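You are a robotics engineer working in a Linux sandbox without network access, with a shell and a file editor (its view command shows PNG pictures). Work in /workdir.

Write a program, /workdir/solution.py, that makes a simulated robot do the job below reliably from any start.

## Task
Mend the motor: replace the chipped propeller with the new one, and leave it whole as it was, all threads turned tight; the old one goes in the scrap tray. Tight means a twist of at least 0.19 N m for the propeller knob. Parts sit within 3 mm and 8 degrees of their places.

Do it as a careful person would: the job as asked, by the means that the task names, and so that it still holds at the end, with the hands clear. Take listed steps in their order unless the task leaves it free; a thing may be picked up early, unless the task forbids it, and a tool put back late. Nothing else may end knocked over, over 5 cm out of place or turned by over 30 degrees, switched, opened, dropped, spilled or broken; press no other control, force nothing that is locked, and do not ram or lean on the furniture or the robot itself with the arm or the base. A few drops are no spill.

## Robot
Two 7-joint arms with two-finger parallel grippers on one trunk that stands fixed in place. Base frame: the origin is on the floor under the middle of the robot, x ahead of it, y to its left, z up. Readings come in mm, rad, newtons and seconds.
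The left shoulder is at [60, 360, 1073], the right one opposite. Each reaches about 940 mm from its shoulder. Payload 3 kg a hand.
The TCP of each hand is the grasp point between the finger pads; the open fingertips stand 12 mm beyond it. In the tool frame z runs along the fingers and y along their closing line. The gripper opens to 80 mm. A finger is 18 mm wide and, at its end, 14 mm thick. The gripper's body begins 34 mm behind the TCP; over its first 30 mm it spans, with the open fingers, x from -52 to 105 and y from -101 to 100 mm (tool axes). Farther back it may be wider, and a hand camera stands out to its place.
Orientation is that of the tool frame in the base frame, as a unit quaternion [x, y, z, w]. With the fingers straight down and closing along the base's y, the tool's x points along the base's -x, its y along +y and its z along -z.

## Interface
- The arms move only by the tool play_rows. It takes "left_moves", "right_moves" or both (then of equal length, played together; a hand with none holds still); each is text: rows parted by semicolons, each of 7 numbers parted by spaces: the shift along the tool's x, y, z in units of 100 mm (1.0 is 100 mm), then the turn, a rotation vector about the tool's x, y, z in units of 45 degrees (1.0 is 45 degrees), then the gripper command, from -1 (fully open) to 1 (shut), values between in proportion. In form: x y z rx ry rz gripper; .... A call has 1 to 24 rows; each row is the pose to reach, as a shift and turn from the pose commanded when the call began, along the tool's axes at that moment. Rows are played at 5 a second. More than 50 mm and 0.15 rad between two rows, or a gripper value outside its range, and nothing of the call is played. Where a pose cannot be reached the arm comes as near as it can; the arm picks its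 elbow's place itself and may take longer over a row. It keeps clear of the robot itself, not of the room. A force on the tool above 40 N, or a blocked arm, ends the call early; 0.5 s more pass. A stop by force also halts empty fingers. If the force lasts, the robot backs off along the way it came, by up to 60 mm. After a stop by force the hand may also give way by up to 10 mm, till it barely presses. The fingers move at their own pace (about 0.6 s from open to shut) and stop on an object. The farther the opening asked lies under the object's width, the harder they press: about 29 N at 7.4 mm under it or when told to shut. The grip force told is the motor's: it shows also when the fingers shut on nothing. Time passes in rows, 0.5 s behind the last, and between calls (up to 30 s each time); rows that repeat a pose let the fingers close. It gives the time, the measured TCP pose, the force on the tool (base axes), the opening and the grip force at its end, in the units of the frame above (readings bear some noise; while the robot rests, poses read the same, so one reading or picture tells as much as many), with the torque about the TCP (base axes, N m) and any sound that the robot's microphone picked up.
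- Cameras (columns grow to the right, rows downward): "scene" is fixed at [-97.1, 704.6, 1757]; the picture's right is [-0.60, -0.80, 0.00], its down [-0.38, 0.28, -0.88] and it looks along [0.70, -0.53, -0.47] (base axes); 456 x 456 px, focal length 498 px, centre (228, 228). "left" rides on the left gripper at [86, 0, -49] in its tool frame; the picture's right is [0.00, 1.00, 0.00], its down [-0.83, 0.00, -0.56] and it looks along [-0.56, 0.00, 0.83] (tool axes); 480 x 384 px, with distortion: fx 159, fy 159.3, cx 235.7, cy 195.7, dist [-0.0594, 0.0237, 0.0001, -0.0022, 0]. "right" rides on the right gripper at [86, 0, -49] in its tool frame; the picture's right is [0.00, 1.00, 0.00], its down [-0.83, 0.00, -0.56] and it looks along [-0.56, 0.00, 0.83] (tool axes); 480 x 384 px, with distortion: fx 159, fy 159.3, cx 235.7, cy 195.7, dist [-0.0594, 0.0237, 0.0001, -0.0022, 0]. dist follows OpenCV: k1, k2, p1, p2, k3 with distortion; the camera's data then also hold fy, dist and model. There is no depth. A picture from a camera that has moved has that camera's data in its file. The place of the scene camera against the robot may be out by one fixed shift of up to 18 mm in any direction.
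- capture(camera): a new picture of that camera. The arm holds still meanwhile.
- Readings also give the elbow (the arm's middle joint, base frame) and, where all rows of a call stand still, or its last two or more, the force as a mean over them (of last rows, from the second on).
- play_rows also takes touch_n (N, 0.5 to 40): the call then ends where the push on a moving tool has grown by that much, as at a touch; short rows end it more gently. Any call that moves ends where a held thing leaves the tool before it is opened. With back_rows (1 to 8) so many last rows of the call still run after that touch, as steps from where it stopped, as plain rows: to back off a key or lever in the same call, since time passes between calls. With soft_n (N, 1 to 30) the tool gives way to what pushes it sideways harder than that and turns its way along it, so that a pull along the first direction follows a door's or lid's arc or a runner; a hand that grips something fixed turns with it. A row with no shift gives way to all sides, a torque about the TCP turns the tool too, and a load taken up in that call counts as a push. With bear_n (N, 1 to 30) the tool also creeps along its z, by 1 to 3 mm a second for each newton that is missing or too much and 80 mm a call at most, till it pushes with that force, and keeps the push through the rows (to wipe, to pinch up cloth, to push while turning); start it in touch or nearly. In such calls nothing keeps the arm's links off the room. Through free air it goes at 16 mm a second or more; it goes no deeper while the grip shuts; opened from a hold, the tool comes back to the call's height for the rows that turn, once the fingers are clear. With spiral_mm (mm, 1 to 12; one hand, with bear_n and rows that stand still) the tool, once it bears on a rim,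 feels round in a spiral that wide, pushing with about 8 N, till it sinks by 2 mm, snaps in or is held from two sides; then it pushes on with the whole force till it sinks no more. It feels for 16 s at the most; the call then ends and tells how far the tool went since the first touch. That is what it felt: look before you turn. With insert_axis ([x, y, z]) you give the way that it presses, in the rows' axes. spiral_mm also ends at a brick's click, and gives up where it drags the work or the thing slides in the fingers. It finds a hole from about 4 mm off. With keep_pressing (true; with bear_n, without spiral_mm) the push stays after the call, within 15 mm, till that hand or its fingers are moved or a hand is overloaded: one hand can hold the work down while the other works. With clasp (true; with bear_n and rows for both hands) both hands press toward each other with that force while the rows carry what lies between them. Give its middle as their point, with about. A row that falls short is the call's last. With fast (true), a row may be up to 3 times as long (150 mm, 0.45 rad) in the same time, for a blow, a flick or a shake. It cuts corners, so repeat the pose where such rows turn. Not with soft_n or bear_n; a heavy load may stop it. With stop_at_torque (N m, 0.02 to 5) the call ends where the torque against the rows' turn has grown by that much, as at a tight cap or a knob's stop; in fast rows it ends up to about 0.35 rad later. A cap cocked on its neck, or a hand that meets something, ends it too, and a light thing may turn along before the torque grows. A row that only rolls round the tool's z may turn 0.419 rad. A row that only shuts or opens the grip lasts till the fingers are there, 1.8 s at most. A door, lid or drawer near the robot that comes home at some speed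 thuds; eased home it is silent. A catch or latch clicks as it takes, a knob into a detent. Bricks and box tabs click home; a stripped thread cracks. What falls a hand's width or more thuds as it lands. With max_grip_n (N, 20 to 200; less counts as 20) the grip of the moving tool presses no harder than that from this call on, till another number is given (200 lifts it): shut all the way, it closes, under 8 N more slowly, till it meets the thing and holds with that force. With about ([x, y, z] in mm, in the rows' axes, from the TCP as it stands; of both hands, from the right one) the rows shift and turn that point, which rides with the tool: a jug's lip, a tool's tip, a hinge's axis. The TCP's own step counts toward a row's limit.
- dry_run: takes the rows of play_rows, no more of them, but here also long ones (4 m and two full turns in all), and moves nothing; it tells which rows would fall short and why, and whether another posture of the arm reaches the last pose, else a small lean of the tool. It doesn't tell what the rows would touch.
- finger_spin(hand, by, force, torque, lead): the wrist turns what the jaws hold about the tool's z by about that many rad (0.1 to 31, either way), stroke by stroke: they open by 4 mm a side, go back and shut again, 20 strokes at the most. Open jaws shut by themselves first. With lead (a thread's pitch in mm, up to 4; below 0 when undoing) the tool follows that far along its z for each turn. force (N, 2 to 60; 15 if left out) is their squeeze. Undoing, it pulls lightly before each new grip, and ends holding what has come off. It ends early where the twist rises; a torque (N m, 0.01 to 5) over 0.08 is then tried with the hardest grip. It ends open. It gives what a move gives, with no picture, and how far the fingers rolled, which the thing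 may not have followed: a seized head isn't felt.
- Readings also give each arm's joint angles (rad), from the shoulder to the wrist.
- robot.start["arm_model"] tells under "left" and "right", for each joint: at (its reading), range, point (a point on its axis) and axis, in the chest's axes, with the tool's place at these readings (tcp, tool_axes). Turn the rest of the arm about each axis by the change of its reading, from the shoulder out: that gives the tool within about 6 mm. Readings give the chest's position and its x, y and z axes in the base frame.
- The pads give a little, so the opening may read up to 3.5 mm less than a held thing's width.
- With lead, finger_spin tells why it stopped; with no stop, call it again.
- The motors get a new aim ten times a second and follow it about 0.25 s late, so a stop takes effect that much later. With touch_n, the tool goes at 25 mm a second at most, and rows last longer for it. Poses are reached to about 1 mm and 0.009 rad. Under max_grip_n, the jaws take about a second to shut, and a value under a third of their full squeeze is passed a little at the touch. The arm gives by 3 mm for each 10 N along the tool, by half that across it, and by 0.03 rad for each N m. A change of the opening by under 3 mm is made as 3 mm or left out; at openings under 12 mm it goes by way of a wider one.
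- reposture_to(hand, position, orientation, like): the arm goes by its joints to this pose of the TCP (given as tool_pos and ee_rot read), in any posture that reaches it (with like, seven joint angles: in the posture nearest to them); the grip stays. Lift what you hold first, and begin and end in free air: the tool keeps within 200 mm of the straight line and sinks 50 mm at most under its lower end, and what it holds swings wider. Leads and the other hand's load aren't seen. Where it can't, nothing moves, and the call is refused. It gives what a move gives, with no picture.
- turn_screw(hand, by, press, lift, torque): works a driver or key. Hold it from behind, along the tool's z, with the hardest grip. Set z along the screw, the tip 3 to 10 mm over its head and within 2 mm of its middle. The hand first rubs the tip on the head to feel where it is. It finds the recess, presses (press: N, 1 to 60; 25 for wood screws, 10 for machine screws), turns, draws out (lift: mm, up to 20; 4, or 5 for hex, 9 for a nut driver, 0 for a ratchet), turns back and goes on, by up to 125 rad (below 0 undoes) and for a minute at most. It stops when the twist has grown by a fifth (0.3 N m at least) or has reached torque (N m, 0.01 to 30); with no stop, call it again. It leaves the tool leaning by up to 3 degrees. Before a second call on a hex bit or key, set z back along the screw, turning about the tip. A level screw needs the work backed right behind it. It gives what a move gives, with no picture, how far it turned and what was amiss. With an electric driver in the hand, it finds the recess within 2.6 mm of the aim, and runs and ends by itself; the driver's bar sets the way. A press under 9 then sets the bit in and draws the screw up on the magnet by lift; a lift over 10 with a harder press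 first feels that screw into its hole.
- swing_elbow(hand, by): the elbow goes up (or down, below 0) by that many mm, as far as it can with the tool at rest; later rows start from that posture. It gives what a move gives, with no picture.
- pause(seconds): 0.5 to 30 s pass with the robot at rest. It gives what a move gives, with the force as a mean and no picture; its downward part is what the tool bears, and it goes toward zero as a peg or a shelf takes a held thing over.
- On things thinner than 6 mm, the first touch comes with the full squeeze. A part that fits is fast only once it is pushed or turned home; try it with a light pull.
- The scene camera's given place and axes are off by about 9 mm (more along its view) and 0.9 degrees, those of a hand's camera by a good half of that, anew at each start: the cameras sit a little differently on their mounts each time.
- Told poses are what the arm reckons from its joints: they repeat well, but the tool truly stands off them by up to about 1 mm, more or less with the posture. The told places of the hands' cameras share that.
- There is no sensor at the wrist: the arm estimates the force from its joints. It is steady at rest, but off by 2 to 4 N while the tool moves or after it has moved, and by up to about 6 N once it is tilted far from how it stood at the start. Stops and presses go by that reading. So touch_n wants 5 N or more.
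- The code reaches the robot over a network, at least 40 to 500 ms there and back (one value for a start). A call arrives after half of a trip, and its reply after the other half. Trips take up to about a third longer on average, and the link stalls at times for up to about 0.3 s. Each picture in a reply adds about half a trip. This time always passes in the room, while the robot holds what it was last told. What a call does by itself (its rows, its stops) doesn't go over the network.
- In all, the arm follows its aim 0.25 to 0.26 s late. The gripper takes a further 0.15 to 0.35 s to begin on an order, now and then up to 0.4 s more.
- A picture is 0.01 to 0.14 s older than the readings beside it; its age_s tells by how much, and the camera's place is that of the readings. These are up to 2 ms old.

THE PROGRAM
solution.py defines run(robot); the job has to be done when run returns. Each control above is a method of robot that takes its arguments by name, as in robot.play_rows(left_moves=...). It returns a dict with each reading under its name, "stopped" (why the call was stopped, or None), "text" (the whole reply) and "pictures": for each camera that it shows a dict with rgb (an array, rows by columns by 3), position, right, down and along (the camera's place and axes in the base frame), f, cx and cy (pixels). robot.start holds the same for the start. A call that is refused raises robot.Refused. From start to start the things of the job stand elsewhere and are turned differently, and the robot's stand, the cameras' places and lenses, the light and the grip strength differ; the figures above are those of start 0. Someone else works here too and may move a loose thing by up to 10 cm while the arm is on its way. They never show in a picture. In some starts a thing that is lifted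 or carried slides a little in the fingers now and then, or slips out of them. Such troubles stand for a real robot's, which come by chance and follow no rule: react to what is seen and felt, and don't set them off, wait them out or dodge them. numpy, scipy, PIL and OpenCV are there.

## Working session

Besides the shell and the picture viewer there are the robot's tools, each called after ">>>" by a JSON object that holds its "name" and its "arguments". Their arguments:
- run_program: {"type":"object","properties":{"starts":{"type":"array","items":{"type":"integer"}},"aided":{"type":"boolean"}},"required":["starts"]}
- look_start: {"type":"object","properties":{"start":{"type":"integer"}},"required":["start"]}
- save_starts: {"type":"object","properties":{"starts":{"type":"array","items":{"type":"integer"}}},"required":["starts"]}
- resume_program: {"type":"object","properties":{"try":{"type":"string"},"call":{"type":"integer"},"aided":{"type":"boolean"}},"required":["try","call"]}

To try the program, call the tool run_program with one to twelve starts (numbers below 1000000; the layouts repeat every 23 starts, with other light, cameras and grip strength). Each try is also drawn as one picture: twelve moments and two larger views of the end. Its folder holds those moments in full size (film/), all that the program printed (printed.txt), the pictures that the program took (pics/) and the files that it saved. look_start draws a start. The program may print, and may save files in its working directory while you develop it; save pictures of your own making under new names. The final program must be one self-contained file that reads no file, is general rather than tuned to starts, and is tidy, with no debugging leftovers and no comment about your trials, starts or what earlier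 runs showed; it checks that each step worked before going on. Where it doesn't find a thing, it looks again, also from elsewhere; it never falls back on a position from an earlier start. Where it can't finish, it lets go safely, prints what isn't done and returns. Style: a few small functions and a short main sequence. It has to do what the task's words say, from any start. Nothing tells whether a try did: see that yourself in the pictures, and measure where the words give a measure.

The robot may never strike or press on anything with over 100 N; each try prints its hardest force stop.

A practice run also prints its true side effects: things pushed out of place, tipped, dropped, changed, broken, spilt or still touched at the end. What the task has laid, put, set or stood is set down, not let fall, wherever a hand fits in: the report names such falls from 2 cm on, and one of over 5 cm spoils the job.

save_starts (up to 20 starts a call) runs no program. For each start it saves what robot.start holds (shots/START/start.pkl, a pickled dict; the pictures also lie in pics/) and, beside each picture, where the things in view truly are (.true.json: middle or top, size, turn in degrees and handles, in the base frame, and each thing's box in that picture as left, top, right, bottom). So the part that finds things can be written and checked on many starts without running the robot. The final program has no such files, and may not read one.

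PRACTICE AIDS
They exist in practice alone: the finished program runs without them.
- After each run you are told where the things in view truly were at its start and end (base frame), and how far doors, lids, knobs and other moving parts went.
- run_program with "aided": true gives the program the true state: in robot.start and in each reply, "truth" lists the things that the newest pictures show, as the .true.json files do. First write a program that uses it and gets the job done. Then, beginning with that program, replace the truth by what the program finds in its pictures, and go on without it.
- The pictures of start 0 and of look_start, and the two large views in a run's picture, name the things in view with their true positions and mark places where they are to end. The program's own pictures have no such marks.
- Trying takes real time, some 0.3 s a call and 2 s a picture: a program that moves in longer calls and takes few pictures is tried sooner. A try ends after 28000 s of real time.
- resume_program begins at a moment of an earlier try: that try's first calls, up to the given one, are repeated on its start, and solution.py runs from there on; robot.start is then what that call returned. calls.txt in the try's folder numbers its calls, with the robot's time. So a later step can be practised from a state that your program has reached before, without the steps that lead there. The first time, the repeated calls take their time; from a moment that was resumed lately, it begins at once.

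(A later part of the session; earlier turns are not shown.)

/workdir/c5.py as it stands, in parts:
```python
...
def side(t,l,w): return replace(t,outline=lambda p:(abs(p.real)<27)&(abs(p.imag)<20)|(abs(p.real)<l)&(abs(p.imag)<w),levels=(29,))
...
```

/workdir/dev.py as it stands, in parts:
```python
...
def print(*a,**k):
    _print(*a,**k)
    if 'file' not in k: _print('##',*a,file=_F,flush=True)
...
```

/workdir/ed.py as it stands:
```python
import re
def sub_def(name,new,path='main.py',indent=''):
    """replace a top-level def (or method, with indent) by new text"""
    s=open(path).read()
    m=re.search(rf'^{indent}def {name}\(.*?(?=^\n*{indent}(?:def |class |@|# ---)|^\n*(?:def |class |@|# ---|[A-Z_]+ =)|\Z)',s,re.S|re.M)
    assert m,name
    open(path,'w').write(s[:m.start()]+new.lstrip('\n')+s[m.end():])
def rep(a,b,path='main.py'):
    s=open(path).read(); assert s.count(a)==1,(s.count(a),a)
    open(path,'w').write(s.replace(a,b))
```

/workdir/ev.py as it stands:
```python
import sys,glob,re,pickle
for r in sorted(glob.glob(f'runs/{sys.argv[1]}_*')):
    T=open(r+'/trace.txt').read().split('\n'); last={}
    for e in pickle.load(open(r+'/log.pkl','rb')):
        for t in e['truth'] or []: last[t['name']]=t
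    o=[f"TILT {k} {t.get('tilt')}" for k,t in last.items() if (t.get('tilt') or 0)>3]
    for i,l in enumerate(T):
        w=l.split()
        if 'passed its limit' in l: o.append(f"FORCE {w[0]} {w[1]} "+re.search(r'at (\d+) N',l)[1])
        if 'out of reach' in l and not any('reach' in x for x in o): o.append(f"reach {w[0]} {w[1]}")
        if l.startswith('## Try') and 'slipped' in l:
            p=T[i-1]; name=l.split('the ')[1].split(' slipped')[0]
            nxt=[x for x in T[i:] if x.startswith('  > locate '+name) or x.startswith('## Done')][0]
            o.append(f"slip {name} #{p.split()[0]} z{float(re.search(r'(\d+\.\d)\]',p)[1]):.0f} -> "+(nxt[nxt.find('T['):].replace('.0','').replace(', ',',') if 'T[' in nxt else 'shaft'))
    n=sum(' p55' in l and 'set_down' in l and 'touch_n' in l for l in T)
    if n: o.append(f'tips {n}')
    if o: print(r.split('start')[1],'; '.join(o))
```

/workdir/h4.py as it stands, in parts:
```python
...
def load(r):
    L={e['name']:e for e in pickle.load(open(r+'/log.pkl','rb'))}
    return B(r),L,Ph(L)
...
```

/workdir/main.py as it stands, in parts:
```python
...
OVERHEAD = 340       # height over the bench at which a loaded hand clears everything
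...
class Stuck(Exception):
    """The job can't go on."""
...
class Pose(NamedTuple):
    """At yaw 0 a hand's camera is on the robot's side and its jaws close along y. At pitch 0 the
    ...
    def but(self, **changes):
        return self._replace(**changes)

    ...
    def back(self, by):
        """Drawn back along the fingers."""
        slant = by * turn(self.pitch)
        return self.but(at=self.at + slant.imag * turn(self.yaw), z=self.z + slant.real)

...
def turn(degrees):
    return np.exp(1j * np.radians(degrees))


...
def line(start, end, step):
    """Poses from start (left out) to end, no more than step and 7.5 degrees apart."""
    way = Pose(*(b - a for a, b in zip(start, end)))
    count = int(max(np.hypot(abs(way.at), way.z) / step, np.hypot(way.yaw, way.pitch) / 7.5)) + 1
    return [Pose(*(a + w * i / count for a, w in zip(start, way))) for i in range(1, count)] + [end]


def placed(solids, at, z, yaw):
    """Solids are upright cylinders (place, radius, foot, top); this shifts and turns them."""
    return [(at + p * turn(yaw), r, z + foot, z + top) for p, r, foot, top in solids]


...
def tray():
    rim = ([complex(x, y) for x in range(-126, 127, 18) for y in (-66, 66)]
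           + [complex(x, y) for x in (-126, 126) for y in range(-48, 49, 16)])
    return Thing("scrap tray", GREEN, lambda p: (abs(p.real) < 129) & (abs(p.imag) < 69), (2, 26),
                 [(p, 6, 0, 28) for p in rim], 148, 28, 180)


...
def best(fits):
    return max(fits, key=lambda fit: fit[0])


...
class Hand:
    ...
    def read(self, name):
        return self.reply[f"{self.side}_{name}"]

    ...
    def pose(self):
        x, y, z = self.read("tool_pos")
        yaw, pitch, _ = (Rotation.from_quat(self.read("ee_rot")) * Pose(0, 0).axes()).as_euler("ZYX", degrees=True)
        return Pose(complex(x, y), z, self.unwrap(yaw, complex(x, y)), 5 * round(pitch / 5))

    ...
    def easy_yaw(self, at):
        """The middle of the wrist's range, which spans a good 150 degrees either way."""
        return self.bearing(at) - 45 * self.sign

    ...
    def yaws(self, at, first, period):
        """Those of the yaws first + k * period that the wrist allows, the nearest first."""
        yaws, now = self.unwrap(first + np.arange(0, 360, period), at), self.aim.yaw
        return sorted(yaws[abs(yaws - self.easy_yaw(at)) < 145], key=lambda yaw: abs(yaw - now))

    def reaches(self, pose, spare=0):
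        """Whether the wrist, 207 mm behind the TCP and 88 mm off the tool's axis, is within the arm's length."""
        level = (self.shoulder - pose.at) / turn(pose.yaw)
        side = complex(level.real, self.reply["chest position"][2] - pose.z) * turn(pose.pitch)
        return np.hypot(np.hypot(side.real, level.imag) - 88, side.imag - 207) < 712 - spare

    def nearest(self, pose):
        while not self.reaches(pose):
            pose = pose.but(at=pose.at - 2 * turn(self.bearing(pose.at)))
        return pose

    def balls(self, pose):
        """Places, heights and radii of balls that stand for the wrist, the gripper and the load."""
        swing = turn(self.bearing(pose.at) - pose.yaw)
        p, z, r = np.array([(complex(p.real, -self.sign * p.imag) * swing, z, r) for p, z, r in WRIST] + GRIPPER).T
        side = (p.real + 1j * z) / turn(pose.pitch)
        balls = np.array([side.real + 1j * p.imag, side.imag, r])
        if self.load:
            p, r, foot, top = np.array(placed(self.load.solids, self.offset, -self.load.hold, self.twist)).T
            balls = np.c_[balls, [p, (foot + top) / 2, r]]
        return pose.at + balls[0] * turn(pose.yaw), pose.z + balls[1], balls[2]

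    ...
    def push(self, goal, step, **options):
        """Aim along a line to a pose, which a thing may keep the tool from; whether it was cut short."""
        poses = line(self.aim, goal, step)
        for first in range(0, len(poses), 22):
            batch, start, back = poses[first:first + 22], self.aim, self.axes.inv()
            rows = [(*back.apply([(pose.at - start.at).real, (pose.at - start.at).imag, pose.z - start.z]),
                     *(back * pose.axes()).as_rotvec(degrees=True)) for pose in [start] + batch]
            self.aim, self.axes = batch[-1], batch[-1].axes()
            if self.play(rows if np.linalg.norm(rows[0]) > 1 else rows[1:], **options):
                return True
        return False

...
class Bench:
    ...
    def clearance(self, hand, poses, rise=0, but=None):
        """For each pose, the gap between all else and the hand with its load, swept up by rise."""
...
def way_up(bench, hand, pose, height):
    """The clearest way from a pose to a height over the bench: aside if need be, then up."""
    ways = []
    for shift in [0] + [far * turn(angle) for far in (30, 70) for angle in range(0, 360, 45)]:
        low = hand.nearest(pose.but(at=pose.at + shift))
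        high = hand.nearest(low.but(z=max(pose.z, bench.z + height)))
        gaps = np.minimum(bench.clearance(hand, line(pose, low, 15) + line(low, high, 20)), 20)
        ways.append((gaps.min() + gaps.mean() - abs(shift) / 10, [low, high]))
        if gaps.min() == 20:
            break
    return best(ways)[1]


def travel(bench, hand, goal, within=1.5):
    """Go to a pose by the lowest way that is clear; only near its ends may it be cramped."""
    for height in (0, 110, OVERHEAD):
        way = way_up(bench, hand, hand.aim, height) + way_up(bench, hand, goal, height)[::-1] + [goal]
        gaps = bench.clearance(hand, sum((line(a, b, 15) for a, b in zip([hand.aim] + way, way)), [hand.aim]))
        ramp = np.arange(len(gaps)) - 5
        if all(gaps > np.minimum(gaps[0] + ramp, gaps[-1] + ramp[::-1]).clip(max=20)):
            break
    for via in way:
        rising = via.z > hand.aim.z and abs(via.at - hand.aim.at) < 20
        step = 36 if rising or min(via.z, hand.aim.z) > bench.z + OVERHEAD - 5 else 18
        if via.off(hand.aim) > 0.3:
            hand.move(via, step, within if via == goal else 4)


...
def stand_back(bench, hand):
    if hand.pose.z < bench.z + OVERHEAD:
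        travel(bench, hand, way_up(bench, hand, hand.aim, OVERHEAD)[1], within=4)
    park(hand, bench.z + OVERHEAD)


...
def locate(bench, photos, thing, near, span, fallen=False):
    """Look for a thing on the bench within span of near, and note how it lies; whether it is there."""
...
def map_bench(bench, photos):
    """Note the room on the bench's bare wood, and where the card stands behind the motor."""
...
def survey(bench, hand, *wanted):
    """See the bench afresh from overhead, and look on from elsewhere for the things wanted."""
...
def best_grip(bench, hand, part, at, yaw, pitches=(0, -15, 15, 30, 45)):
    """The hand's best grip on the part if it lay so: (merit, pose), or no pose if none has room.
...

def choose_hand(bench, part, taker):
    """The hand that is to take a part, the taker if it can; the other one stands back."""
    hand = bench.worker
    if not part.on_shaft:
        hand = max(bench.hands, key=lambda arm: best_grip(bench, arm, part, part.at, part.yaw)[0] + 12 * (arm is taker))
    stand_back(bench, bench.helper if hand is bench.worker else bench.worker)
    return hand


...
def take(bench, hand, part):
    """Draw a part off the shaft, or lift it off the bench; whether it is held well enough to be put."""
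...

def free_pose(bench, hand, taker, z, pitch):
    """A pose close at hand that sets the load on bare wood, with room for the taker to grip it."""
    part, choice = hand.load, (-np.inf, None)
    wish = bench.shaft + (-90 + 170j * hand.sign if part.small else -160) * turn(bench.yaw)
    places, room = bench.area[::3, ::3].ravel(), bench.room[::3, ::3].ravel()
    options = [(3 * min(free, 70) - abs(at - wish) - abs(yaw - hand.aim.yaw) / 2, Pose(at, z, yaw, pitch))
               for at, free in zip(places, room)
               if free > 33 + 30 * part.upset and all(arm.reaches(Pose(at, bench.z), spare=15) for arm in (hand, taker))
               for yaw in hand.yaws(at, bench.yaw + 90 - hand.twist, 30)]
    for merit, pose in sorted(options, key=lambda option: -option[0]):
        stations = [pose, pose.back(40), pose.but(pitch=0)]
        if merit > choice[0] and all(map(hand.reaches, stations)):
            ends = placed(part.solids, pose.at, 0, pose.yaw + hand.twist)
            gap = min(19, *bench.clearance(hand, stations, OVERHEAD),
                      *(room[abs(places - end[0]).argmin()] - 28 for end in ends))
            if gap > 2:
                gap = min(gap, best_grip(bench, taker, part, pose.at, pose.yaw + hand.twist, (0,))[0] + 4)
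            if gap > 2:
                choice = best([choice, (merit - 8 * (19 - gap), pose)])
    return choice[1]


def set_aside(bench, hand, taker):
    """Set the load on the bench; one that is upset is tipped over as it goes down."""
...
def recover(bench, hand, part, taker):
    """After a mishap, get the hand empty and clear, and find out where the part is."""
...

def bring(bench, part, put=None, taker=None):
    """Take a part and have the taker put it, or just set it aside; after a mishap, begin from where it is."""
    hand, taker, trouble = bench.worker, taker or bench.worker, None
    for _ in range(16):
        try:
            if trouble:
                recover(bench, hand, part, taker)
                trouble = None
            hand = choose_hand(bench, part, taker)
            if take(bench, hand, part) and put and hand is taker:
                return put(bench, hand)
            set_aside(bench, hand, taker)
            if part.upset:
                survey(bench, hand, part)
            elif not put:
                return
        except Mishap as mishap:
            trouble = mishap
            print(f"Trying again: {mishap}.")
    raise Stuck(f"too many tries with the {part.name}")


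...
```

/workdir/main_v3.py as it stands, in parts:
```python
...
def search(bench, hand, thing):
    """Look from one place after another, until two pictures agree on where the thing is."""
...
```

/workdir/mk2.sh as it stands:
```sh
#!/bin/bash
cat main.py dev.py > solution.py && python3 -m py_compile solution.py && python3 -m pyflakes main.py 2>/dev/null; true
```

```bash
cd /workdir; awk '/^84 /{f=1} /^122 /{f=0} f' runs/032_start70/trace.txt | sed -e 's/F \[[^]]*\] Tz [-0-9.]* //' -e 's/\.0\([],]\)/\1/g' | cut -c1-260 | grep -v 'locate [sknw]' ; echo; awk '/^53 /{f=1} /^70 /{f=0} f' runs/032_start67/trace.txt | sed -e 's/F \[[^]]*\] Tz [-0-9.]* //' -e 's/\.0\([],]\)/\1/g' | cut -c1-230
```

```text
84 take/grip_part l t381 [727.9, 69.4, 996.7] y-84.1 w 54.0 39.3   
85 scrap_propeller/take l t385 [726.9, 69.6, 1074.5] y-84.1 w 54.0 39.2   T[727, 70, 1061] y-83.0 t0
86 set_aside/travel l t386 [656.6, 69.2, 1074] y-84.1 w 54.0 39.1   T[657, 69, 1061] y-83.0 t0
87 set_aside/travel l t387 [657.1, 69.1, 1079.9] y-84.1 w 54.0 38.8   T[657, 69, 1066] y-83.0 t0
88 set_aside/travel l t388 [547.8, 51.1, 1080.3] y-84.1 w 54.0 38.7   T[548, 51, 1067] y-83.0 t1
89 set_aside/travel l t392 [548.8, 50.6, 818.5] y-84.1 w 54.0 38.6   T[549, 51, 805] y-83.0 t1
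90 set_aside/set_down l t396 [549.3, 50, 773.5] y-84.1 w 54.0 38.9 touch_n=7 ['touch'] T[549, 50, 760] y-83.0 t0
91 set_aside/set_down l t397 [548.8, 50.1, 773.5] y-84.1 w 54.0 39.2 touch_n=7 ['touch'] T[549, 50, 760] y-83.0 t0
92 set_aside/set_down l t398 [548.9, 50, 773.5] y-84.1 w 70.1 0.0   
93 set_aside/set_down l t400 [548.5, 50.8, 813.5] y-84.1 w 70.1 0.0   
94 stand_back/travel l t402 [549.5, 51.7, 1080.1] y-84.1 w 70.1 0.1   
95 stand_back/park l t406 [390.9, 551.9, 1169.1] y0.2 w 70.1 0.0   
96 hover/travel r t411 [475.3, -228.5, 996.8] y51.4 w 79.9 0.0   
97 hover/travel r t416 [549, 49.9, 813.6] y96.0 w 79.9 0.0   
  > hover chipped propeller (548.9,50.0) y96 p0 gap 17
98 approach/inspect capture right
  > locate chipped propeller True n1 s130 [0.6] (631.9,85.0) y-101.0 T[611, 85, 760] y-82.0 t0
  > inspect chipped propeller True bore [0.07] (631.9,85.0) y-101.0 T[611, 85, 760] y-82.0 t0
## Trying again: the right hand can't get at the chipped propeller.
99 scrap_propeller/recover r t417 [548.5, 49.8, 818.7] y96.0 w 79.9 0.0   
100 lookouts/travel r t422 [616.8, -114, 1119.9] y-0.2 w 79.9 0.1   
101 survey/lookouts capture right
102 lookouts/travel r t425 [561.4, 199.2, 1120.7] y-0.2 w 79.9 0.1   
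103 survey/lookouts capture right
  > locate chipped propeller True n2 s600 [0.9] (609.5,85.7) y-82.0 T[611, 85, 760] y-82.0 t0
104 hover/travel r t431 [566.3, 180.3, 1112.1] y25.2 p6 w 79.9 0.1  ['right hand out of reach, approached as far as the arm can: row 4 (row 4: the arm is stretched; short by 2.0 mm and 0.052 rad)'] 
105 hover/travel r t432 [567, 174, 1108.8] y33.0 p7 w 79.9 0.1  ['right hand out of reach, approached as far as the arm can: row 2 (row 2: the arm is stretched; short by 4.0 mm and 0.105 rad)'] 
106 hover/travel r t434 [568.4, 165.5, 1103.9] y46.9 p9 w 79.9 0.0  ['right hand out of reach, approached as far as the arm can: row 4 (row 4: the arm is stretched; short by 4.0 mm and 0.122 rad)'] 
107 hover/travel r t435 [567.6, 163.5, 1103.7] y47.7 p9 w 79.9 0.0  ['right hand out of reach, approached as far as the arm can: row 2 (row 2: the arm is stretched; short by 4.0 mm and 0.105 rad)'] 
## Trying again: the right hand fell short.
108 lookouts/travel r t436 [558.9, 154.3, 1103.8] y47.7 p10 w 79.9 0.0   
109 lookouts/travel r t438 [616.1, -113.2, 1120.2] y0.2 w 79.9 0.0   
110 survey/lookouts capture right
111 lookouts/travel r t441 [559.8, 200.4, 1119.9] y0.2 w 79.9 0.1   
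112 survey/lookouts capture right
  > locate chipped propeller True n2 s600 [0.91] (609.5,85.7) y-82.0 T[611, 85, 760] y-82.0 t0
113 hover/travel r t446 [564.5, 179.5, 1110.3] y28.5 p7 w 79.9 0.0  ['right hand out of reach, approached as far as the arm can: row 5 (row 5: the arm is stretched; short by 5.0 mm and 0.122 rad)'] 
114 hover/travel r t447 [566.7, 171.3, 1107] y39.5 p8 w 79.9 0.1  ['right hand out of reach, approached as far as the arm can: row 3 (row 3: the arm is stretched; short by 2.0 mm and 0.052 rad)'] 
115 hover/travel r t448 [564.7, 169.5, 1106.1] y39.9 p8 w 79.9 0.2  ['right hand out of reach, approached as far as the arm can: row 2 (row 2: the arm is stretched; short by 4.0 mm and 0.122 rad)'] 
116 hover/travel r t449 [564.2, 168, 1104.5] y40.9 p8 w 79.9 0.0  ['right hand out of reach, approached as far as the arm can: row 2 (row 2: the arm is stretched; short by 4.0 mm and 0.122 rad)'] 
## Trying again: the right hand fell short.
117 lookouts/travel r t450 [554.1, 156.9, 1105] y40.9 p10 w 79.9 0.1   
118 lookouts/travel r t452 [616.1, -113.2, 1122.3] y-0.1 w 79.9 0.0   
119 survey/lookouts capture right
120 lookouts/travel r t455 [559.6, 200.5, 1120.4] y-0.1 w 79.9 0.0   
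121 survey/lookouts capture right
  > locate chipped propeller True n2 s600 [0.9] (609.5,85.7) y-82.0 T[611, 85, 760] y-82.0 t0

53 take r t245 [715.4, -54.5, 1031.3] y-131.0 w 54.3 0.0  ['fingers rolled: -12.566', 'strokes: 5'] T[716, -54, 1026] y-42.0 t0
54 take r t305 [715.8, -54.6, 1039.3] y-130.7 w 35.3 28.7  ['fingers rolled: -12.566', 'strokes: 5', 'stopped: it has come off its thread and is still held'] T[716, -55, 1033] y-42.0 t1
55 take r t307 [715.5, -55.1, 1054.6] y-130.7 w 35.3 29.4   T[716, -55, 1049] y-42.0 t0
56 set_aside/travel r t309 [715.2, -54.3, 1079.7] y-130.7 w 35.3 28.8   T[715, -54, 1074] y-42.0 t0
57 set_aside/travel r t312 [547.1, -72, 1080] y137.5 w 35.3 28.9   T[547, -72, 1074] y-134.0 t1
58 set_aside/travel r t314 [547.1, -72.3, 933.1] y137.8 w 0.0 22.6  ['heard: thud', 'stopped in row 9 (right hand): the held thing left the tool; the commanded pose is now the measured one'] T[481, -94, 751] y-161.0 t18
## Trying again: the knob slipped out of the fingers.
59 recover r t316 [546.8, -72.4, 933.2] y137.8 w 52.8 0.1  ['heard: thud'] 
60 lookouts/travel r t320 [572.4, -213.4, 1119.9] y-0.2 w 52.8 0.1   
61 survey/lookouts r t322 [572.3, -213.4, 1120.3] y-0.1 w 79.8 0.1   
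62 survey/lookouts capture right
63 lookouts/travel r t325 [595.5, 125.6, 1119.7] y-0.1 w 79.8 0.0   
64 survey/lookouts capture right
  > locate scrap tray True n2 s0 [0.96] (580.7,-275.1) y-90.0 T[579, -276, 744] y-90.0 tNone
  > locate new propeller True n2 s0 [0.74] (725.6,137.0) y23.0 T[726, 137, 760] y24.0 t0
  > locate knob False n2 s600 [0.19, 0.2] (713.6,-52.2) y-92.0 T[484, 266, 8] y-61.0 t180
65 lookouts/travel r t334 [454.3, -34.3, 1119.9] y-0.1 w 79.8 0.0   
66 survey/lookouts capture right
  > locate knob True n3 s600 [0.29, 0.45] (977.7,55.0) y-68.0 EDGE UPSET T[484, 266, 8] y-61.0 t180
67 look_down/travel r t343 [765.5, -60.2, 1080.8] y-0.0 w 79.8 0.1   
68 see_landing/look_down capture right
  > locate knob True n1 s21 [0.64, 0.68] (950.8,63.9) y-113.0 EDGE UPSET T[484, 266, 8] y-61.0 t180
## Trying again: the right hand can't get at the knob.
69 lookouts/travel r t347 [572.1, -212.6, 1119.9] y-0.1 w 79.8 0.0   
```

```bash
cd /workdir && cat > e1.py <<'EOF'
from ed import *
sub_def('line','')
import re
s=open('main.py').read(); open('main.py','w').write(re.sub(r'\n{4,}','\n\n\n',s))
rep('''    def balls(self, pose):''','''    def line(self, start, end, step):
        """Poses from start (left out) to end, at most step and 7.5 degrees apart; leaning ones kept in reach."""
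        way = Pose(*(b - a for a, b in zip(start, end)))
        count = int(max(np.hypot(abs(way.at), way.z) / step, np.hypot(way.yaw, way.pitch) / 7.5)) + 1
        poses = (Pose(*(a + w * i / count for a, w in zip(start, way))) for i in range(1, count))
        return [self.nearest(pose) if pose.pitch else pose for pose in poses] + [end]

    def balls(self, pose):''')
rep('poses = line(self.aim, goal, step)','poses = self.line(self.aim, goal, step)')
rep('line(pose, low, 15) + line(low, high, 20)','hand.line(pose, low, 15) + hand.line(low, high, 20)')
rep('sum((line(a, b, 15)','sum((hand.line(a, b, 15)')
sub_def('choose_hand','''def choose_hand(bench, part, taker, failed):
    """The hand that is to take a part: the taker if it can, unless it keeps failing. The other stands back."""
    def merit(hand):
        return best_grip(bench, hand, part, part.at, part.yaw)[0] + 12 * (hand is taker) - 2 * failed.count(hand) ** 2
    chosen, other = (bench.worker, bench.helper) if part.on_shaft else sorted(bench.hands, key=merit, reverse=True)
    stand_back(bench, other)
    return chosen
''')
sub_def('bring','''def bring(bench, part, put=None, taker=None):
    """Take a part and have the taker put it, or just set it aside; after a mishap, begin from where it is."""
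    hand, taker, failed = bench.worker, taker or bench.worker, []
    for _ in range(16):
        try:
            if failed:
                recover(bench, hand, part, taker)
            hand = choose_hand(bench, part, taker, failed)
            if take(bench, hand, part) and put and hand is taker:
                return put(bench, hand)
            set_aside(bench, hand, taker)
            failed = []
            if part.upset:
                survey(bench, hand, part)
            elif not put:
                return
        except Mishap as mishap:
            failed.append(hand)
            print(f"Trying again: {mishap}.")
    raise Stuck(f"too many tries with the {part.name}")
''')
EOF
python3 e1.py && grep -n "line(" main.py | grep -v outline; cat > s1.py <<'EOF'
import sys,glob,re,pickle,numpy as np
# where small parts were set aside, in the motor's frame, and how far fallen ones went
X=[];D=[]
for r in sorted(sum((glob.glob(f'runs/{a}_*') for a in sys.argv[1:]),[])):
    T=open(r+'/trace.txt').read().split('\n'); b=pickle.load(open(r+'/bench.pkl','rb'))
    for i,l in enumerate(T):
        if l.startswith('## Try') and 'slipped' in l and ('knob' in l or 'washer' in l):
            name=l.split('the ')[1].split(' slipped')[0]
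            p=[float(v) for v in re.search(r'\[([^\]]*)\]',T[i-1])[1].split(',')]
            nxt=[x for x in T[i:] if x.startswith('  > locate '+name) or x.startswith('## Done')][0]
            if 'T[' in nxt:
                q=[float(v) for v in re.search(r'T\[([^\]]*)\]',nxt)[1].split(',')]
                D.append((name[0],int(p[2]-740),int(np.hypot(p[0]-q[0],p[1]-q[1])),int(q[2])))
print(sorted(D))
EOF
python3 s1.py 016 017 021 022 032
```

```text
347:    def line(self, start, end, step):
386:        poses = self.line(self.aim, goal, step)
519:        gaps = np.minimum(bench.clearance(hand, hand.line(pose, low, 15) + hand.line(low, high, 20)), 20)
530:        gaps = bench.clearance(hand, sum((hand.line(a, b, 15) for a, b in zip([hand.aim] + way, way)), [hand.aim]))
[('k', 52, 4, 748), ('k', 171, 93, 757), ('k', 193, 26, 748), ('k', 193, 344, 8), ('k', 340, 7, 748), ('k', 340, 133, 748), ('k', 341, 5, 1038), ('w', 52, 0, 745), ('w', 54, 0, 745), ('w', 82, 31, 745), ('w', 101, 1, 1070), ('w', 299, 12, 745), ('w', 339, 25, 745)]
```

```bash
cd /workdir && cat > s2.py <<'EOF'
from h4 import *
from multiprocessing import Pool
def one(r):
    b,L,P=load(r); ks=[k for k,e in L.items() if 'lookouts' in e['who']][:2]; ph=[P[k] for k in ks]
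    b.tray.at=b.new.at=None
    map_bench(b,ph)
    for t in (b.tray,b.new): locate(b,ph,t,b.shaft,600)
    h=b.worker; o=f'{int(r.split("start")[1])%23:2d} {h.side[0]}'
    for p in (b.knob,b.washer):
        h.aim=Pose(b.shaft,1080,h.easy_yaw(b.shaft)); h.load=p; h.offset=0; h.twist=0; p.on_shaft=False
        t=time.process_time(); q=free_pose(b,h,h,b.z+p.hold,0); h.load=None; p.at=q.at; p.yaw=q.yaw
        l=(q.at-b.shaft)/turn(b.yaw)
        o+=f' ({l.real:.0f},{l.imag:.0f}) g{best_grip(b,h,p,p.at,p.yaw)[0]:.0f}'
    return o
if __name__=='__main__':
    R={int(r.split('start')[1])%23:r for r in sorted(glob.glob('runs/022_*')+glob.glob('runs/032_*'))}
    with Pool(4) as p: print(' | '.join(p.map(one,[R[k] for k in sorted(R)])))
EOF
nproc; python3 s2.py
```

```text
2
 0 l (-105,195) g19 (-105,255) g20 |  1 l (-120,165) g19 (-120,105) g15 |  2 r (-165,-120) g19 (-120,-90) g15 |  3 r (-135,-135) g19 (-165,-195) g20 |  4 l (-150,135) g19 (-150,270) g20 |  5 r (-120,-150) g19 (-150,-210) g18 |  6 r (-165,-60) g18 (-180,-165) g19 |  7 l (-90,270) g20 (-165,75) g18 |  8 l (-135,150) g16 (-135,90) g19 |  9 l (-165,135) g19 (-135,90) g18 | 10 r (-165,-90) g18 (-150,-15) g17 | 11 l (-135,165) g16 (-135,105) g20 | 12 l (-90,180) g19 (-135,105) g18 | 13 l (-90,180) g19 (-90,240) g20 | 14 r (-150,-75) g9 (-180,-165) g18 | 15 l (-135,165) g19 (-135,105) g20 | 16 r (-135,-150) g19 (-135,-90) g20 | 17 l (-105,255) g20 (-165,255) g19 | 18 l (-105,255) g20 (0,270) g20 | 19 r (-135,-150) g20 (-135,-90) g20 | 20 r (-165,-60) g18 (-180,-285) g19 | 21 r (-150,-15) g13 (-165,60) g19 | 22 l (-150,150) g19 (-120,105) g15
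```

```bash
cd /workdir && cat > e1.py <<'EOF'
from ed import *
sub_def('free_pose','''def free_pose(bench, hand, taker, z, pitch):
    """A pose that sets the load on bare wood, near by but well off the edge, with room for the taker to grip it."""
    part, choice = hand.load, (-np.inf, None)
    places, room = bench.area[::3, ::3].ravel(), bench.room[::3, ::3].ravel()
    astray = (places - bench.shaft) / turn(bench.yaw) - (-90 + 120j * hand.sign if part.small else -160)
    options = [(merit - abs(yaw - hand.aim.yaw) / 2, Pose(at, z, yaw, pitch))
               for at, free, merit in zip(places, room, 3 * (room.clip(max=70) + astray.real.clip(max=0)) - abs(astray))
               if free > 33 + 30 * part.upset and all(arm.reaches(Pose(at, bench.z), spare=15) for arm in (hand, taker))
               for yaw in hand.yaws(at, bench.yaw + 90 - hand.twist, 30)]
    for merit, pose in sorted(options, key=lambda option: -option[0]):
        stations = [pose, pose.back(40), pose.but(pitch=0)]
        if merit > choice[0] and all(map(hand.reaches, stations)):
            ends = placed(part.solids, pose.at, 0, pose.yaw + hand.twist)
            gap = min(19, *bench.clearance(hand, stations, OVERHEAD),
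                      *(room[abs(places - end[0]).argmin()] - 28 for end in ends))
            if gap > 2:
                gap = min(gap, best_grip(bench, taker, part, pose.at, pose.yaw + hand.twist, (0,))[0] + 4)
            if gap > 2:
                choice = best([choice, (merit - 8 * (19 - gap), pose)])
    return choice[1]
''')
EOF
python3 e1.py; awk 'length>120{print FILENAME": "FNR}' main.py; python3 s2.py
```

```text
 0 l (-90,195) g19 (-90,255) g20 |  1 l (-105,150) g11 (-45,180) g18 |  2 r (-120,-90) g9 (-90,-450) g20 |  3 r (-120,-135) g19 (-105,-90) g5 |  4 l (-90,300) g20 (-120,105) g15 |  5 r (-120,-120) g20 (-120,-75) g6 |  6 r (-150,-30) g14 (-90,-450) g20 |  7 l (-90,270) g20 (15,285) g20 |  8 l (-90,165) g10 (15,210) g17 |  9 l (-45,285) g19 (-90,135) g6 | 10 r (-150,-60) g15 (30,-390) g19 | 11 l (-90,165) g10 (-105,105) g2 | 12 l (-90,180) g19 (-90,135) g7 | 13 l (-90,180) g19 (-90,135) g7 | 14 r (-120,-75) g3 (60,-435) g17 | 15 l (-90,150) g-1 (-120,90) g4 | 16 r (-120,-105) g19 (-105,-150) g10 | 17 l (-90,255) g20 (-15,240) g19 | 18 l (-90,255) g20 (15,270) g20 | 19 r (-105,-150) g12 (-105,-105) g10 | 20 r (-150,-60) g11 (15,-450) g20 | 21 r (30,-405) g19 (30,-330) g11 | 22 l (-90,150) g-1 (-45,315) g20
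```

```bash
cd /workdir && cat > e1.py <<'EOF'
from ed import *
rep('''(-90 + 120j * hand.sign if part.small else -160)
    options = [(merit - abs(yaw - hand.aim.yaw) / 2, Pose(at, z, yaw, pitch))
               for at, free, merit in zip(places, room, 3 * (room.clip(max=70) + astray.real.clip(max=0)) - abs(astray))
''','''(-90 + 150j * hand.sign if part.small else -160)
    merits = 3 * (room.clip(max=70) + (astray.real + 45).clip(max=0)) - abs(astray)
    options = [(merit - abs(yaw - hand.aim.yaw) / 2, Pose(at, z, yaw, pitch))
               for at, free, merit in zip(places, room, merits)
''')
rep('merit - 8 * (19 - gap)','merit - 10 * (19 - gap)')
EOF
python3 e1.py; awk 'length>120{print FILENAME": "FNR}' main.py; python3 s2.py
```

```text
 0 l (-120,180) g19 (-120,240) g20 |  1 l (-120,150) g19 (-45,180) g18 |  2 r (-135,-90) g14 (-135,-330) g19 |  3 r (-135,-135) g19 (-135,-195) g15 |  4 l (-150,135) g19 (-120,285) g20 |  5 r (-120,-150) g19 (-120,-90) g15 |  6 r (-150,-30) g14 (-135,-435) g20 |  7 l (-90,270) g20 (-135,315) g20 |  8 l (-135,150) g16 (-135,90) g19 |  9 l (-45,285) g19 (-135,90) g18 | 10 r (-150,-60) g15 (-150,45) g19 | 11 l (-135,135) g14 (-105,180) g18 | 12 l (-90,180) g19 (-135,105) g18 | 13 l (-105,165) g18 (-105,225) g20 | 14 r (-135,-75) g8 (-180,-150) g18 | 15 l (-135,165) g19 (-135,105) g20 | 16 r (-135,-120) g20 (-135,-180) g18 | 17 l (-135,240) g20 (-15,240) g20 | 18 l (-105,255) g20 (0,270) g20 | 19 r (-120,-120) g20 (-135,-180) g17 | 20 r (-150,-30) g18 (-150,-75) g10 | 21 r (-150,-15) g13 (30,-405) g20 | 22 l (-150,150) g19 (-120,105) g15
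```

```bash
cd /workdir; ./mk2.sh; python3 -c "import solution"
```

```text
(no output)
```

>>> {"name": "run_program", "arguments": {"starts": [70,73,74,75,76,77,78,79,80,81,82,83], "aided": true}}

```text
start 70: the program ran to its end; ended at 791 s after 224 calls; force stops 0; side effects: none; picture: runs/033_start70/film.png
truly, at the start (base frame, mm): new propeller middle [659.0, 391.0, 760.0], turned -100.0 degrees; anode washer middle [728.0, 70.0, 1008.0], turned -83.0 degrees; propeller knob middle [729.0, 67.0, 1022.0], turned -83.0 degrees; chipped propeller middle [728.0, 70.0, 983.0], turned -83.0 degrees; scrap tray top [709.0, -187.0, 744.0], turned -80.0 degrees
truly, at the end (base frame, mm): new propeller middle [728.0, 70.0, 983.0], turned 96.0 degrees; anode washer middle [728.0, 70.0, 1008.0], turned -107.0 degrees; propeller knob middle [726.0, 71.0, 1022.0], turned 157.0 degrees; chipped propeller middle [709.0, -188.0, 764.0], turned -75.0 degrees; scrap tray top [709.0, -187.0, 744.0], turned -80.0 degrees
Done: find the things.
Done: take the knob off.
Done: take the washer off.
Done: scrap the chipped propeller.
Done: fit the new propeller.
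Done: put the washer back.
Done: screw the knob on tight.

start 73: the program ran to its end; ended at 752 s after 202 calls; force stops 0; side effects: none; picture: runs/033_start73/film.png
truly, at the start (base frame, mm): new propeller middle [690.0, 300.0, 760.0], turned -157.0 degrees; anode washer middle [720.0, 86.0, 1008.0], turned -87.0 degrees; propeller knob middle [720.0, 83.0, 1022.0], turned -87.0 degrees; chipped propeller middle [720.0, 86.0, 983.0], turned -87.0 degrees; scrap tray top [622.0, -166.0, 744.0], turned -80.0 degrees
truly, at the end (base frame, mm): new propeller middle [720.0, 85.0, 983.0], turned 93.0 degrees; anode washer middle [720.0, 86.0, 1008.0], turned -87.0 degrees; propeller knob middle [722.0, 87.0, 1022.0], turned 34.0 degrees; chipped propeller middle [619.0, -166.0, 764.0], turned -76.0 degrees; scrap tray top [622.0, -166.0, 744.0], turned -80.0 degrees
Done: find the things.
Done: take the knob off.
Done: take the washer off.
Done: scrap the chipped propeller.
Done: fit the new propeller.
Done: put the washer back.
Done: screw the knob on tight.

start 74: the program ran to its end; ended at 987 s after 330 calls; force stops 0; side effects: none; picture: runs/033_start74/film.png
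truly, at the start (base frame, mm): new propeller middle [742.0, 87.0, 760.0], turned 58.0 degrees; anode washer middle [693.0, -112.0, 1008.0], turned -91.0 degrees; propeller knob middle [693.0, -115.0, 1022.0], turned -91.0 degrees; chipped propeller middle [693.0, -112.0, 983.0], turned -91.0 degrees; scrap tray top [657.0, -434.0, 744.0], turned -107.0 degrees
truly, at the end (base frame, mm): new propeller middle [693.0, -112.0, 983.0], turned 89.0 degrees; anode washer middle [693.0, -112.0, 1008.0], turned -61.0 degrees; propeller knob middle [696.0, -110.0, 1022.0], turned 33.0 degrees; chipped propeller middle [652.0, -434.0, 764.0], turned -103.0 degrees; scrap tray top [657.0, -434.0, 744.0], turned -107.0 degrees
Done: find the things.
Done: take the knob off.
Done: take the washer off.
Done: scrap the chipped propeller.
Trying again: the new propeller slipped out of the fingers.
Trying again: the new propeller has slid in the fingers.
Done: fit the new propeller.
Trying again: the washer has slid in the fingers.
Done: put the washer back.
Trying again: the knob has slid in the fingers.
Done: screw the knob on tight.

start 75: the program ran to its end; ended at 883 s after 226 calls; force stops 0; side effects: none; picture: runs/033_start75/film.png
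truly, at the start (base frame, mm): new propeller middle [607.0, 139.0, 760.0], turned 175.0 degrees; anode washer middle [693.0, -17.0, 1008.0], turned -87.0 degrees; propeller knob middle [693.0, -20.0, 1022.0], turned -87.0 degrees; chipped propeller middle [693.0, -17.0, 983.0], turned -87.0 degrees; scrap tray top [642.0, -247.0, 744.0], turned -94.0 degrees
truly, at the end (base frame, mm): new propeller middle [693.0, -18.0, 983.0], turned 92.0 degrees; anode washer middle [693.0, -17.0, 1008.0], turned 153.0 degrees; propeller knob middle [695.0, -16.0, 1022.0], turned 31.0 degrees; chipped propeller middle [642.0, -246.0, 764.0], turned -89.0 degrees; scrap tray top [642.0, -247.0, 744.0], turned -94.0 degrees
Done: find the things.
Done: take the knob off.
Done: take the washer off.
Done: scrap the chipped propeller.
Done: fit the new propeller.
Done: put the washer back.
Done: screw the knob on tight.

start 76: the program ran to its end; ended at 854 s after 241 calls; force stops 0; side effects: none; picture: runs/033_start76/film.png
truly, at the start (base frame, mm): new propeller middle [666.0, 226.0, 760.0], turned 11.0 degrees; anode washer middle [733.0, 50.0, 1008.0], turned -91.0 degrees; propeller knob middle [733.0, 47.0, 1022.0], turned -91.0 degrees; chipped propeller middle [733.0, 50.0, 983.0], turned -91.0 degrees; scrap tray top [671.0, -253.0, 744.0], turned -118.0 degrees
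truly, at the end (base frame, mm): new propeller middle [733.0, 50.0, 983.0], turned 88.0 degrees; anode washer middle [733.0, 50.0, 1008.0], turned -93.0 degrees; propeller knob middle [736.0, 51.0, 1022.0], turned 27.0 degrees; chipped propeller middle [670.0, -255.0, 764.0], turned -115.0 degrees; scrap tray top [671.0, -253.0, 744.0], turned -118.0 degrees
Done: find the things.
Done: take the knob off.
Done: take the washer off.
Done: scrap the chipped propeller.
Done: fit the new propeller.
Trying again: the washer slipped out of the fingers.
Done: put the washer back.
Done: screw the knob on tight.

start 77: the program ran to its end; ended at 793 s after 230 calls; force stops 0; side effects: none; picture: runs/033_start77/film.png
truly, at the start (base frame, mm): new propeller middle [536.0, 385.0, 760.0], turned 134.0 degrees; anode washer middle [676.0, 90.0, 1008.0], turned -84.0 degrees; propeller knob middle [677.0, 87.0, 1022.0], turned -84.0 degrees; chipped propeller middle [676.0, 90.0, 983.0], turned -84.0 degrees; scrap tray top [629.0, -203.0, 744.0], turned -95.0 degrees
truly, at the end (base frame, mm): new propeller middle [676.0, 89.0, 983.0], turned 95.0 degrees; anode washer middle [676.0, 90.0, 1008.0], turned 158.0 degrees; propeller knob middle [679.0, 92.0, 1022.0], turned 37.0 degrees; chipped propeller middle [627.0, -199.0, 764.0], turned -90.0 degrees; scrap tray top [629.0, -203.0, 744.0], turned -95.0 degrees
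Done: find the things.
Done: take the knob off.
Done: take the washer off.
Done: scrap the chipped propeller.
Done: fit the new propeller.
Done: put the washer back.
Done: screw the knob on tight.

start 78: the program ran to its end; ended at 807 s after 234 calls; force stops 0; side effects: none; picture: runs/033_start78/film.png
truly, at the start (base frame, mm): new propeller middle [636.0, 269.0, 760.0], turned -6.0 degrees; anode washer middle [690.0, 90.0, 1008.0], turned -83.0 degrees; propeller knob middle [690.0, 87.0, 1022.0], turned -83.0 degrees; chipped propeller middle [690.0, 90.0, 983.0], turned -83.0 degrees; scrap tray top [696.0, -148.0, 744.0], turned -96.0 degrees
truly, at the end (base frame, mm): new propeller middle [690.0, 90.0, 983.0], turned -83.0 degrees; anode washer middle [689.0, 90.0, 1008.0], turned 163.0 degrees; propeller knob middle [692.0, 92.0, 1022.0], turned 39.0 degrees; chipped propeller middle [686.0, -149.0, 764.0], turned -92.0 degrees; scrap tray top [696.0, -148.0, 744.0], turned -96.0 degrees
Done: find the things.
Done: take the knob off.
Done: take the washer off.
Done: scrap the chipped propeller.
Done: fit the new propeller.
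Done: put the washer back.
Done: screw the knob on tight.

start 79: the program ran to its end; ended at 783 s after 223 calls; force stops 0; side effects: none; picture: runs/033_start79/film.png
truly, at the start (base frame, mm): new propeller middle [775.0, 189.0, 760.0], turned 106.0 degrees; anode washer middle [738.0, -29.0, 1008.0], turned -88.0 degrees; propeller knob middle [739.0, -32.0, 1022.0], turned -88.0 degrees; chipped propeller middle [738.0, -29.0, 983.0], turned -88.0 degrees; scrap tray top [666.0, -278.0, 744.0], turned -113.0 degrees
truly, at the end (base frame, mm): new propeller middle [738.0, -29.0, 983.0], turned 92.0 degrees; anode washer middle [738.0, -29.0, 1008.0], turned -148.0 degrees; propeller knob middle [741.0, -28.0, 1022.0], turned 30.0 degrees; chipped propeller middle [668.0, -281.0, 764.0], turned -107.0 degrees; scrap tray top [666.0, -278.0, 744.0], turned -113.0 degrees
Done: find the things.
Done: take the knob off.
Done: take the washer off.
Done: scrap the chipped propeller.
Done: fit the new propeller.
Done: put the washer back.
Done: screw the knob on tight.

start 80: the program ran to its end; ended at 671 s after 196 calls; force stops 0; side effects: none; picture: runs/033_start80/film.png
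truly, at the start (base frame, mm): new propeller middle [711.0, 277.0, 760.0], turned -170.0 degrees; anode washer middle [715.0, 7.0, 1008.0], turned -94.0 degrees; propeller knob middle [715.0, 4.0, 1022.0], turned -94.0 degrees; chipped propeller middle [715.0, 7.0, 983.0], turned -94.0 degrees; scrap tray top [614.0, -206.0, 744.0], turned -96.0 degrees
truly, at the end (base frame, mm): new propeller middle [711.0, 277.0, 760.0], turned -170.0 degrees; anode washer middle [715.0, 7.0, 1008.0], turned -94.0 degrees; propeller knob middle [651.0, 105.0, 758.0], turned -164.0 degrees; chipped propeller middle [715.0, 7.0, 983.0], turned -94.0 degrees; scrap tray top [614.0, -206.0, 744.0], turned -96.0 degrees
Done: find the things.
Trying again: the knob slipped out of the fingers.
Trying again: the knob slipped out of the fingers.
Trying again: the knob slipped out of the fingers.
Trying again: the left hand can't get at the knob.
Trying again: the left hand can't get at the knob.
Trying again: the right hand can't get at the knob.
Trying again: the right hand can't get at the knob.
Trying again: the left hand can't get at the knob.
Trying again: the right hand can't get at the knob.
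Trying again: the right hand can't get at the knob.
Trying again: the left hand can't get at the knob.
Trying again: the right hand can't get at the knob.
Trying again: the left hand can't get at the knob.
Trying again: the right hand can't get at the knob.
Trying again: the left hand can't get at the knob.
Stopped: too many tries with the knob. Not done: take the knob off, take the washer off, scrap the chipped propeller, fit the new propeller, put the washer back, screw the knob on tight.

start 81: the program ran to its end; ended at 844 s after 227 calls; force stops 0; side effects: none; picture: runs/033_start81/film.png
truly, at the start (base frame, mm): new propeller middle [632.0, 438.0, 760.0], turned -126.0 degrees; anode washer middle [709.0, 100.0, 1008.0], turned -85.0 degrees; propeller knob middle [710.0, 97.0, 1022.0], turned -85.0 degrees; chipped propeller middle [709.0, 100.0, 983.0], turned -85.0 degrees; scrap tray top [714.0, -204.0, 744.0], turned -97.0 degrees
truly, at the end (base frame, mm): new propeller middle [709.0, 100.0, 983.0], turned 95.0 degrees; anode washer middle [709.0, 100.0, 1008.0], turned -80.0 degrees; propeller knob middle [707.0, 101.0, 1022.0], turned 153.0 degrees; chipped propeller middle [718.0, -211.0, 764.0], turned -92.0 degrees; scrap tray top [714.0, -204.0, 744.0], turned -97.0 degrees
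Done: find the things.
Done: take the knob off.
Done: take the washer off.
Done: scrap the chipped propeller.
Done: fit the new propeller.
Done: put the washer back.
Done: screw the knob on tight.

start 82: the program ran to its end; ended at 992 s after 304 calls; force stops 0; side effects: none; picture: runs/033_start82/film.png
truly, at the start (base frame, mm): new propeller middle [694.0, 454.0, 760.0], turned -25.0 degrees; anode washer middle [699.0, 127.0, 1008.0], turned -84.0 degrees; propeller knob middle [700.0, 124.0, 1022.0], turned -84.0 degrees; chipped propeller middle [699.0, 127.0, 983.0], turned -84.0 degrees; scrap tray top [610.0, -101.0, 744.0], turned -96.0 degrees
truly, at the end (base frame, mm): new propeller middle [699.0, 127.0, 983.0], turned -85.0 degrees; anode washer middle [700.0, 127.0, 1008.0], turned -78.0 degrees; propeller knob middle [702.0, 128.0, 1022.0], turned 22.0 degrees; chipped propeller middle [610.0, -100.0, 764.0], turned -92.0 degrees; scrap tray top [610.0, -101.0, 744.0], turned -96.0 degrees
Done: find the things.
Done: take the knob off.
Done: take the washer off.
Done: scrap the chipped propeller.
Trying again: the new propeller slipped out of the fingers.
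Done: fit the new propeller.
Done: put the washer back.
Trying again: the knob has slid in the fingers.
Trying again: the knob slipped out of the fingers.
Trying again: the knob slipped out of the fingers.
Trying again: the knob slipped out of the fingers.
Done: screw the knob on tight.

start 83: the program ran to its end; ended at 748 s after 223 calls; force stops 0; side effects: none; picture: runs/033_start83/film.png
truly, at the start (base frame, mm): new propeller middle [598.0, 13.0, 760.0], turned 86.0 degrees; anode washer middle [732.0, -83.0, 1008.0], turned -93.0 degrees; propeller knob middle [732.0, -86.0, 1022.0], turned -93.0 degrees; chipped propeller middle [732.0, -83.0, 983.0], turned -93.0 degrees; scrap tray top [637.0, -355.0, 744.0], turned -100.0 degrees
truly, at the end (base frame, mm): new propeller middle [732.0, -83.0, 983.0], turned 86.0 degrees; anode washer middle [732.0, -83.0, 1008.0], turned -155.0 degrees; propeller knob middle [732.0, -86.0, 1022.0], turned -95.0 degrees; chipped propeller middle [637.0, -356.0, 764.0], turned -96.0 degrees; scrap tray top [637.0, -355.0, 744.0], turned -100.0 degrees
Done: find the things.
Done: take the knob off.
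Done: take the washer off.
Done: scrap the chipped propeller.
Done: fit the new propeller.
Done: put the washer back.
Done: screw the knob on tight.
```

```bash
cd /workdir && python3 ev.py 033
```

```text
74 slip new propeller #111 z1080 -> T[825,40,760] y87 t0
76 slip washer #155 z1078 -> T[748,375,745] y-93 t0
80 TILT propeller knob 90; slip knob #57 z1080 -> T[893,333,754] y118 t90; slip knob #72 z798 -> T[866,379,748] y-95 t180; slip knob #113 z849 -> T[651,105,758] y-164 t90; tips 1
82 slip new propeller #110 z1080 -> T[712,480,760] y-30 t0; slip knob #187 z818 -> T[642,528,748] y31 t0; slip knob #205 z1079 -> T[698,625,758] y160 t90; slip knob #241 z1080 -> T[570,312,748] y-4 t0; tips 1
```

```bash
cd /workdir; cp main.py main_v7.py; awk '/^55 /{f=1} /^124 /{f=0} f' runs/033_start80/trace.txt | grep -v -e lookouts -e 'locate [snw]' -e capture -e look_down | sed -e 's/F \[[^]]*\] Tz [-0-9.]* //' -e 's/\.0\([],]\)/\1/g' -e 's/stopped in row.*one//' | cut -c1-150
```

```text
55 take l t320 [717.3, 6.3, 1054.3] y78.6 w 35.7 40.3   T[718, 7, 1049] y-6.0 t0
56 set_aside/travel l t321 [717.4, 6, 1079.6] y78.4 w 35.7 40.7   T[718, 7, 1074] y-6.0 t0
57 set_aside/travel l t322 [642.9, 179.8, 1080] y78.2 w 0.0 31.9  ['heard: thud', ''] T[897, 295, 761] y93.0 t80
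## Trying again: the knob slipped out of the fingers.
58 recover l t324 [643.1, 179.5, 1080.1] y78.2 w 52.4 0.1   
  > locate knob True n2 s600 [0.7, 0.57] (897.4,332.8) y-106.0 T[893, 333, 754] y118.0 t90
  > locate knob True n1 s21 [0.54, 0.97] (893.9,330.0) y-61.0 EDGE UPSET T[893, 333, 754] y118.0 t90
67 hover/travel l t347 [870.3, 349.4, 797.6] y-150.6 p30 w 79.9 0.0   
68 hover/travel l t348 [891, 328.4, 796.7] y-150.9 p30 w 79.9 0.0   
  > hover knob (891,328.4) y-151 p30 gap -1
69 take/grip_part l t350 [891.1, 328.3, 797.1] y-150.8 p30 w 52.0 0.1   
70 take/grip_part l t352 [891.3, 328.2, 757.5] y-150.8 p30 w 52.0 0.0 touch_n=7  
71 take/grip_part l t354 [891.2, 328.2, 757.1] y-150.8 p30 w 37.4 41.3   
72 take l t356 [891.3, 328.2, 797.6] y-150.9 p30 w 23.5 41.1   T[888, 330, 776] y113.0 t63
## Trying again: the knob slipped out of the fingers.
73 recover l t357 [891.3, 328.2, 797.5] y-150.8 p30 w 52.7 0.1   
  > locate knob True n2 s600 [0.87, 0.59] (863.3,382.2) y-96.0 T[866, 379, 748] y-95.0 t180
  > locate knob True n1 s21 [0.99, 0.71] (865.2,380.9) y-95.0 T[866, 379, 748] y-95.0 t180
84 hover/travel l t385 [867.4, 383.7, 796.7] y-64.8 p-15 w 79.6 0.1   
85 hover/travel l t386 [867.4, 383.5, 793.9] y-65.0 p-15 w 79.6 0.1   
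  > hover knob (867.2,383.7) y-65 p-15 gap 32
  > locate knob True n1 s0 [0.86] (866.8,379.8) y-97.0 T[866, 379, 748] y-95.0 t180
  > inspect knob True bore [0.33, 0.12] (865.6,381.9) y-97.0 UPSET T[866, 379, 748] y-95.0 t180
87 hover/travel l t388 [867.3, 385.3, 795] y-66.9 p-25 w 79.6 0.1   
  > hover knob (867.3,385.6) y-67 p-25 gap 34
88 take/grip_part l t389 [867.5, 385.2, 795] y-67.4 p-25 w 52.7 0.0   
89 take/grip_part l t392 [866.9, 385.5, 755.8] y-67.4 p-25 w 52.7 0.0 touch_n=7  
90 take/grip_part l t394 [866.8, 385.8, 755] y-67.4 p-25 w 35.4 40.8   
91 take l t395 [867.3, 385.9, 793.2] y-67.4 p-25 w 35.4 40.9   T[866, 379, 786] y-95.0 t180
92 set_aside/travel l t397 [867.4, 385.5, 847.8] y-67.3 p-25 w 35.4 40.8   T[866, 379, 841] y-95.0 t180
93 set_aside/travel l t401 [593.8, 226.4, 849.9] y-125.0 p55 w 34.7 40.8   T[596, 237, 840] y159.0 t98
94 set_aside/travel l t402 [592.8, 226.2, 819.6] y-125.0 p55 w 34.7 40.6   T[595, 237, 809] y159.0 t98
95 set_aside/travel l t403 [592.9, 196.2, 819.7] y-125.0 p55 w 34.7 41.6   T[595, 207, 810] y159.0 t98
96 set_aside/set_down l t407 [593.1, 195.6, 768] y-124.7 p55 w 34.7 41.0 touch_n=7  T[595, 206, 758] y158.0 t98
97 set_aside/set_down l t408 [592.5, 196.2, 766.7] y-124.7 p55 w 51.7 0.1   
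98 set_aside/set_down l t410 [574.2, 169.5, 790.4] y-124.7 p55 w 51.7 0.1   
  > locate knob True n2 s600 [0.68, 0.72] (596.8,195.0) y-213.7 EDGE UPSET T[597, 199, 754] y149.0 t90
  > locate knob True n1 s21 [0.52, 0.99] (598.4,196.9) y-211.7 EDGE UPSET T[597, 199, 754] y149.0 t90
108 hover/travel l t436 [598.1, 197.1, 792.6] y58.3 w 79.9 0.1   
  > hover knob (598.4,196.9) y58 p0 gap 21
109 take/grip_part l t437 [597.9, 197, 793] y58.3 w 52.7 0.0   
110 take/grip_part l t440 [598.1, 197.3, 752.8] y58.3 w 52.7 0.0 touch_n=7  
111 take/grip_part l t442 [598.1, 197.4, 752.8] y58.3 w 37.1 40.2   
112 take l t444 [597.9, 197.7, 791.9] y58.3 w 37.1 40.9   T[596, 200, 793] y148.0 t90
113 set_aside/travel l t445 [597.6, 198.1, 849.2] y58.3 w 27.2 0.0  [''] T[670, 124, 762] y19.0 t59
## Trying again: the knob slipped out of the fingers.
114 recover l t447 [597.6, 197.9, 849.1] y58.3 w 52.7 0.0   
  > locate knob True n2 s600 [0.63, 0.72] (648.6,104.1) y-138.7 EDGE UPSET T[651, 105, 758] y-164.0 t90
  > locate knob True n1 s21 [0.66, 0.85] (650.7,102.8) y-145.7 EDGE UPSET T[651, 105, 758] y-164.0 t90
## Trying again: the left hand can't get at the knob.
```

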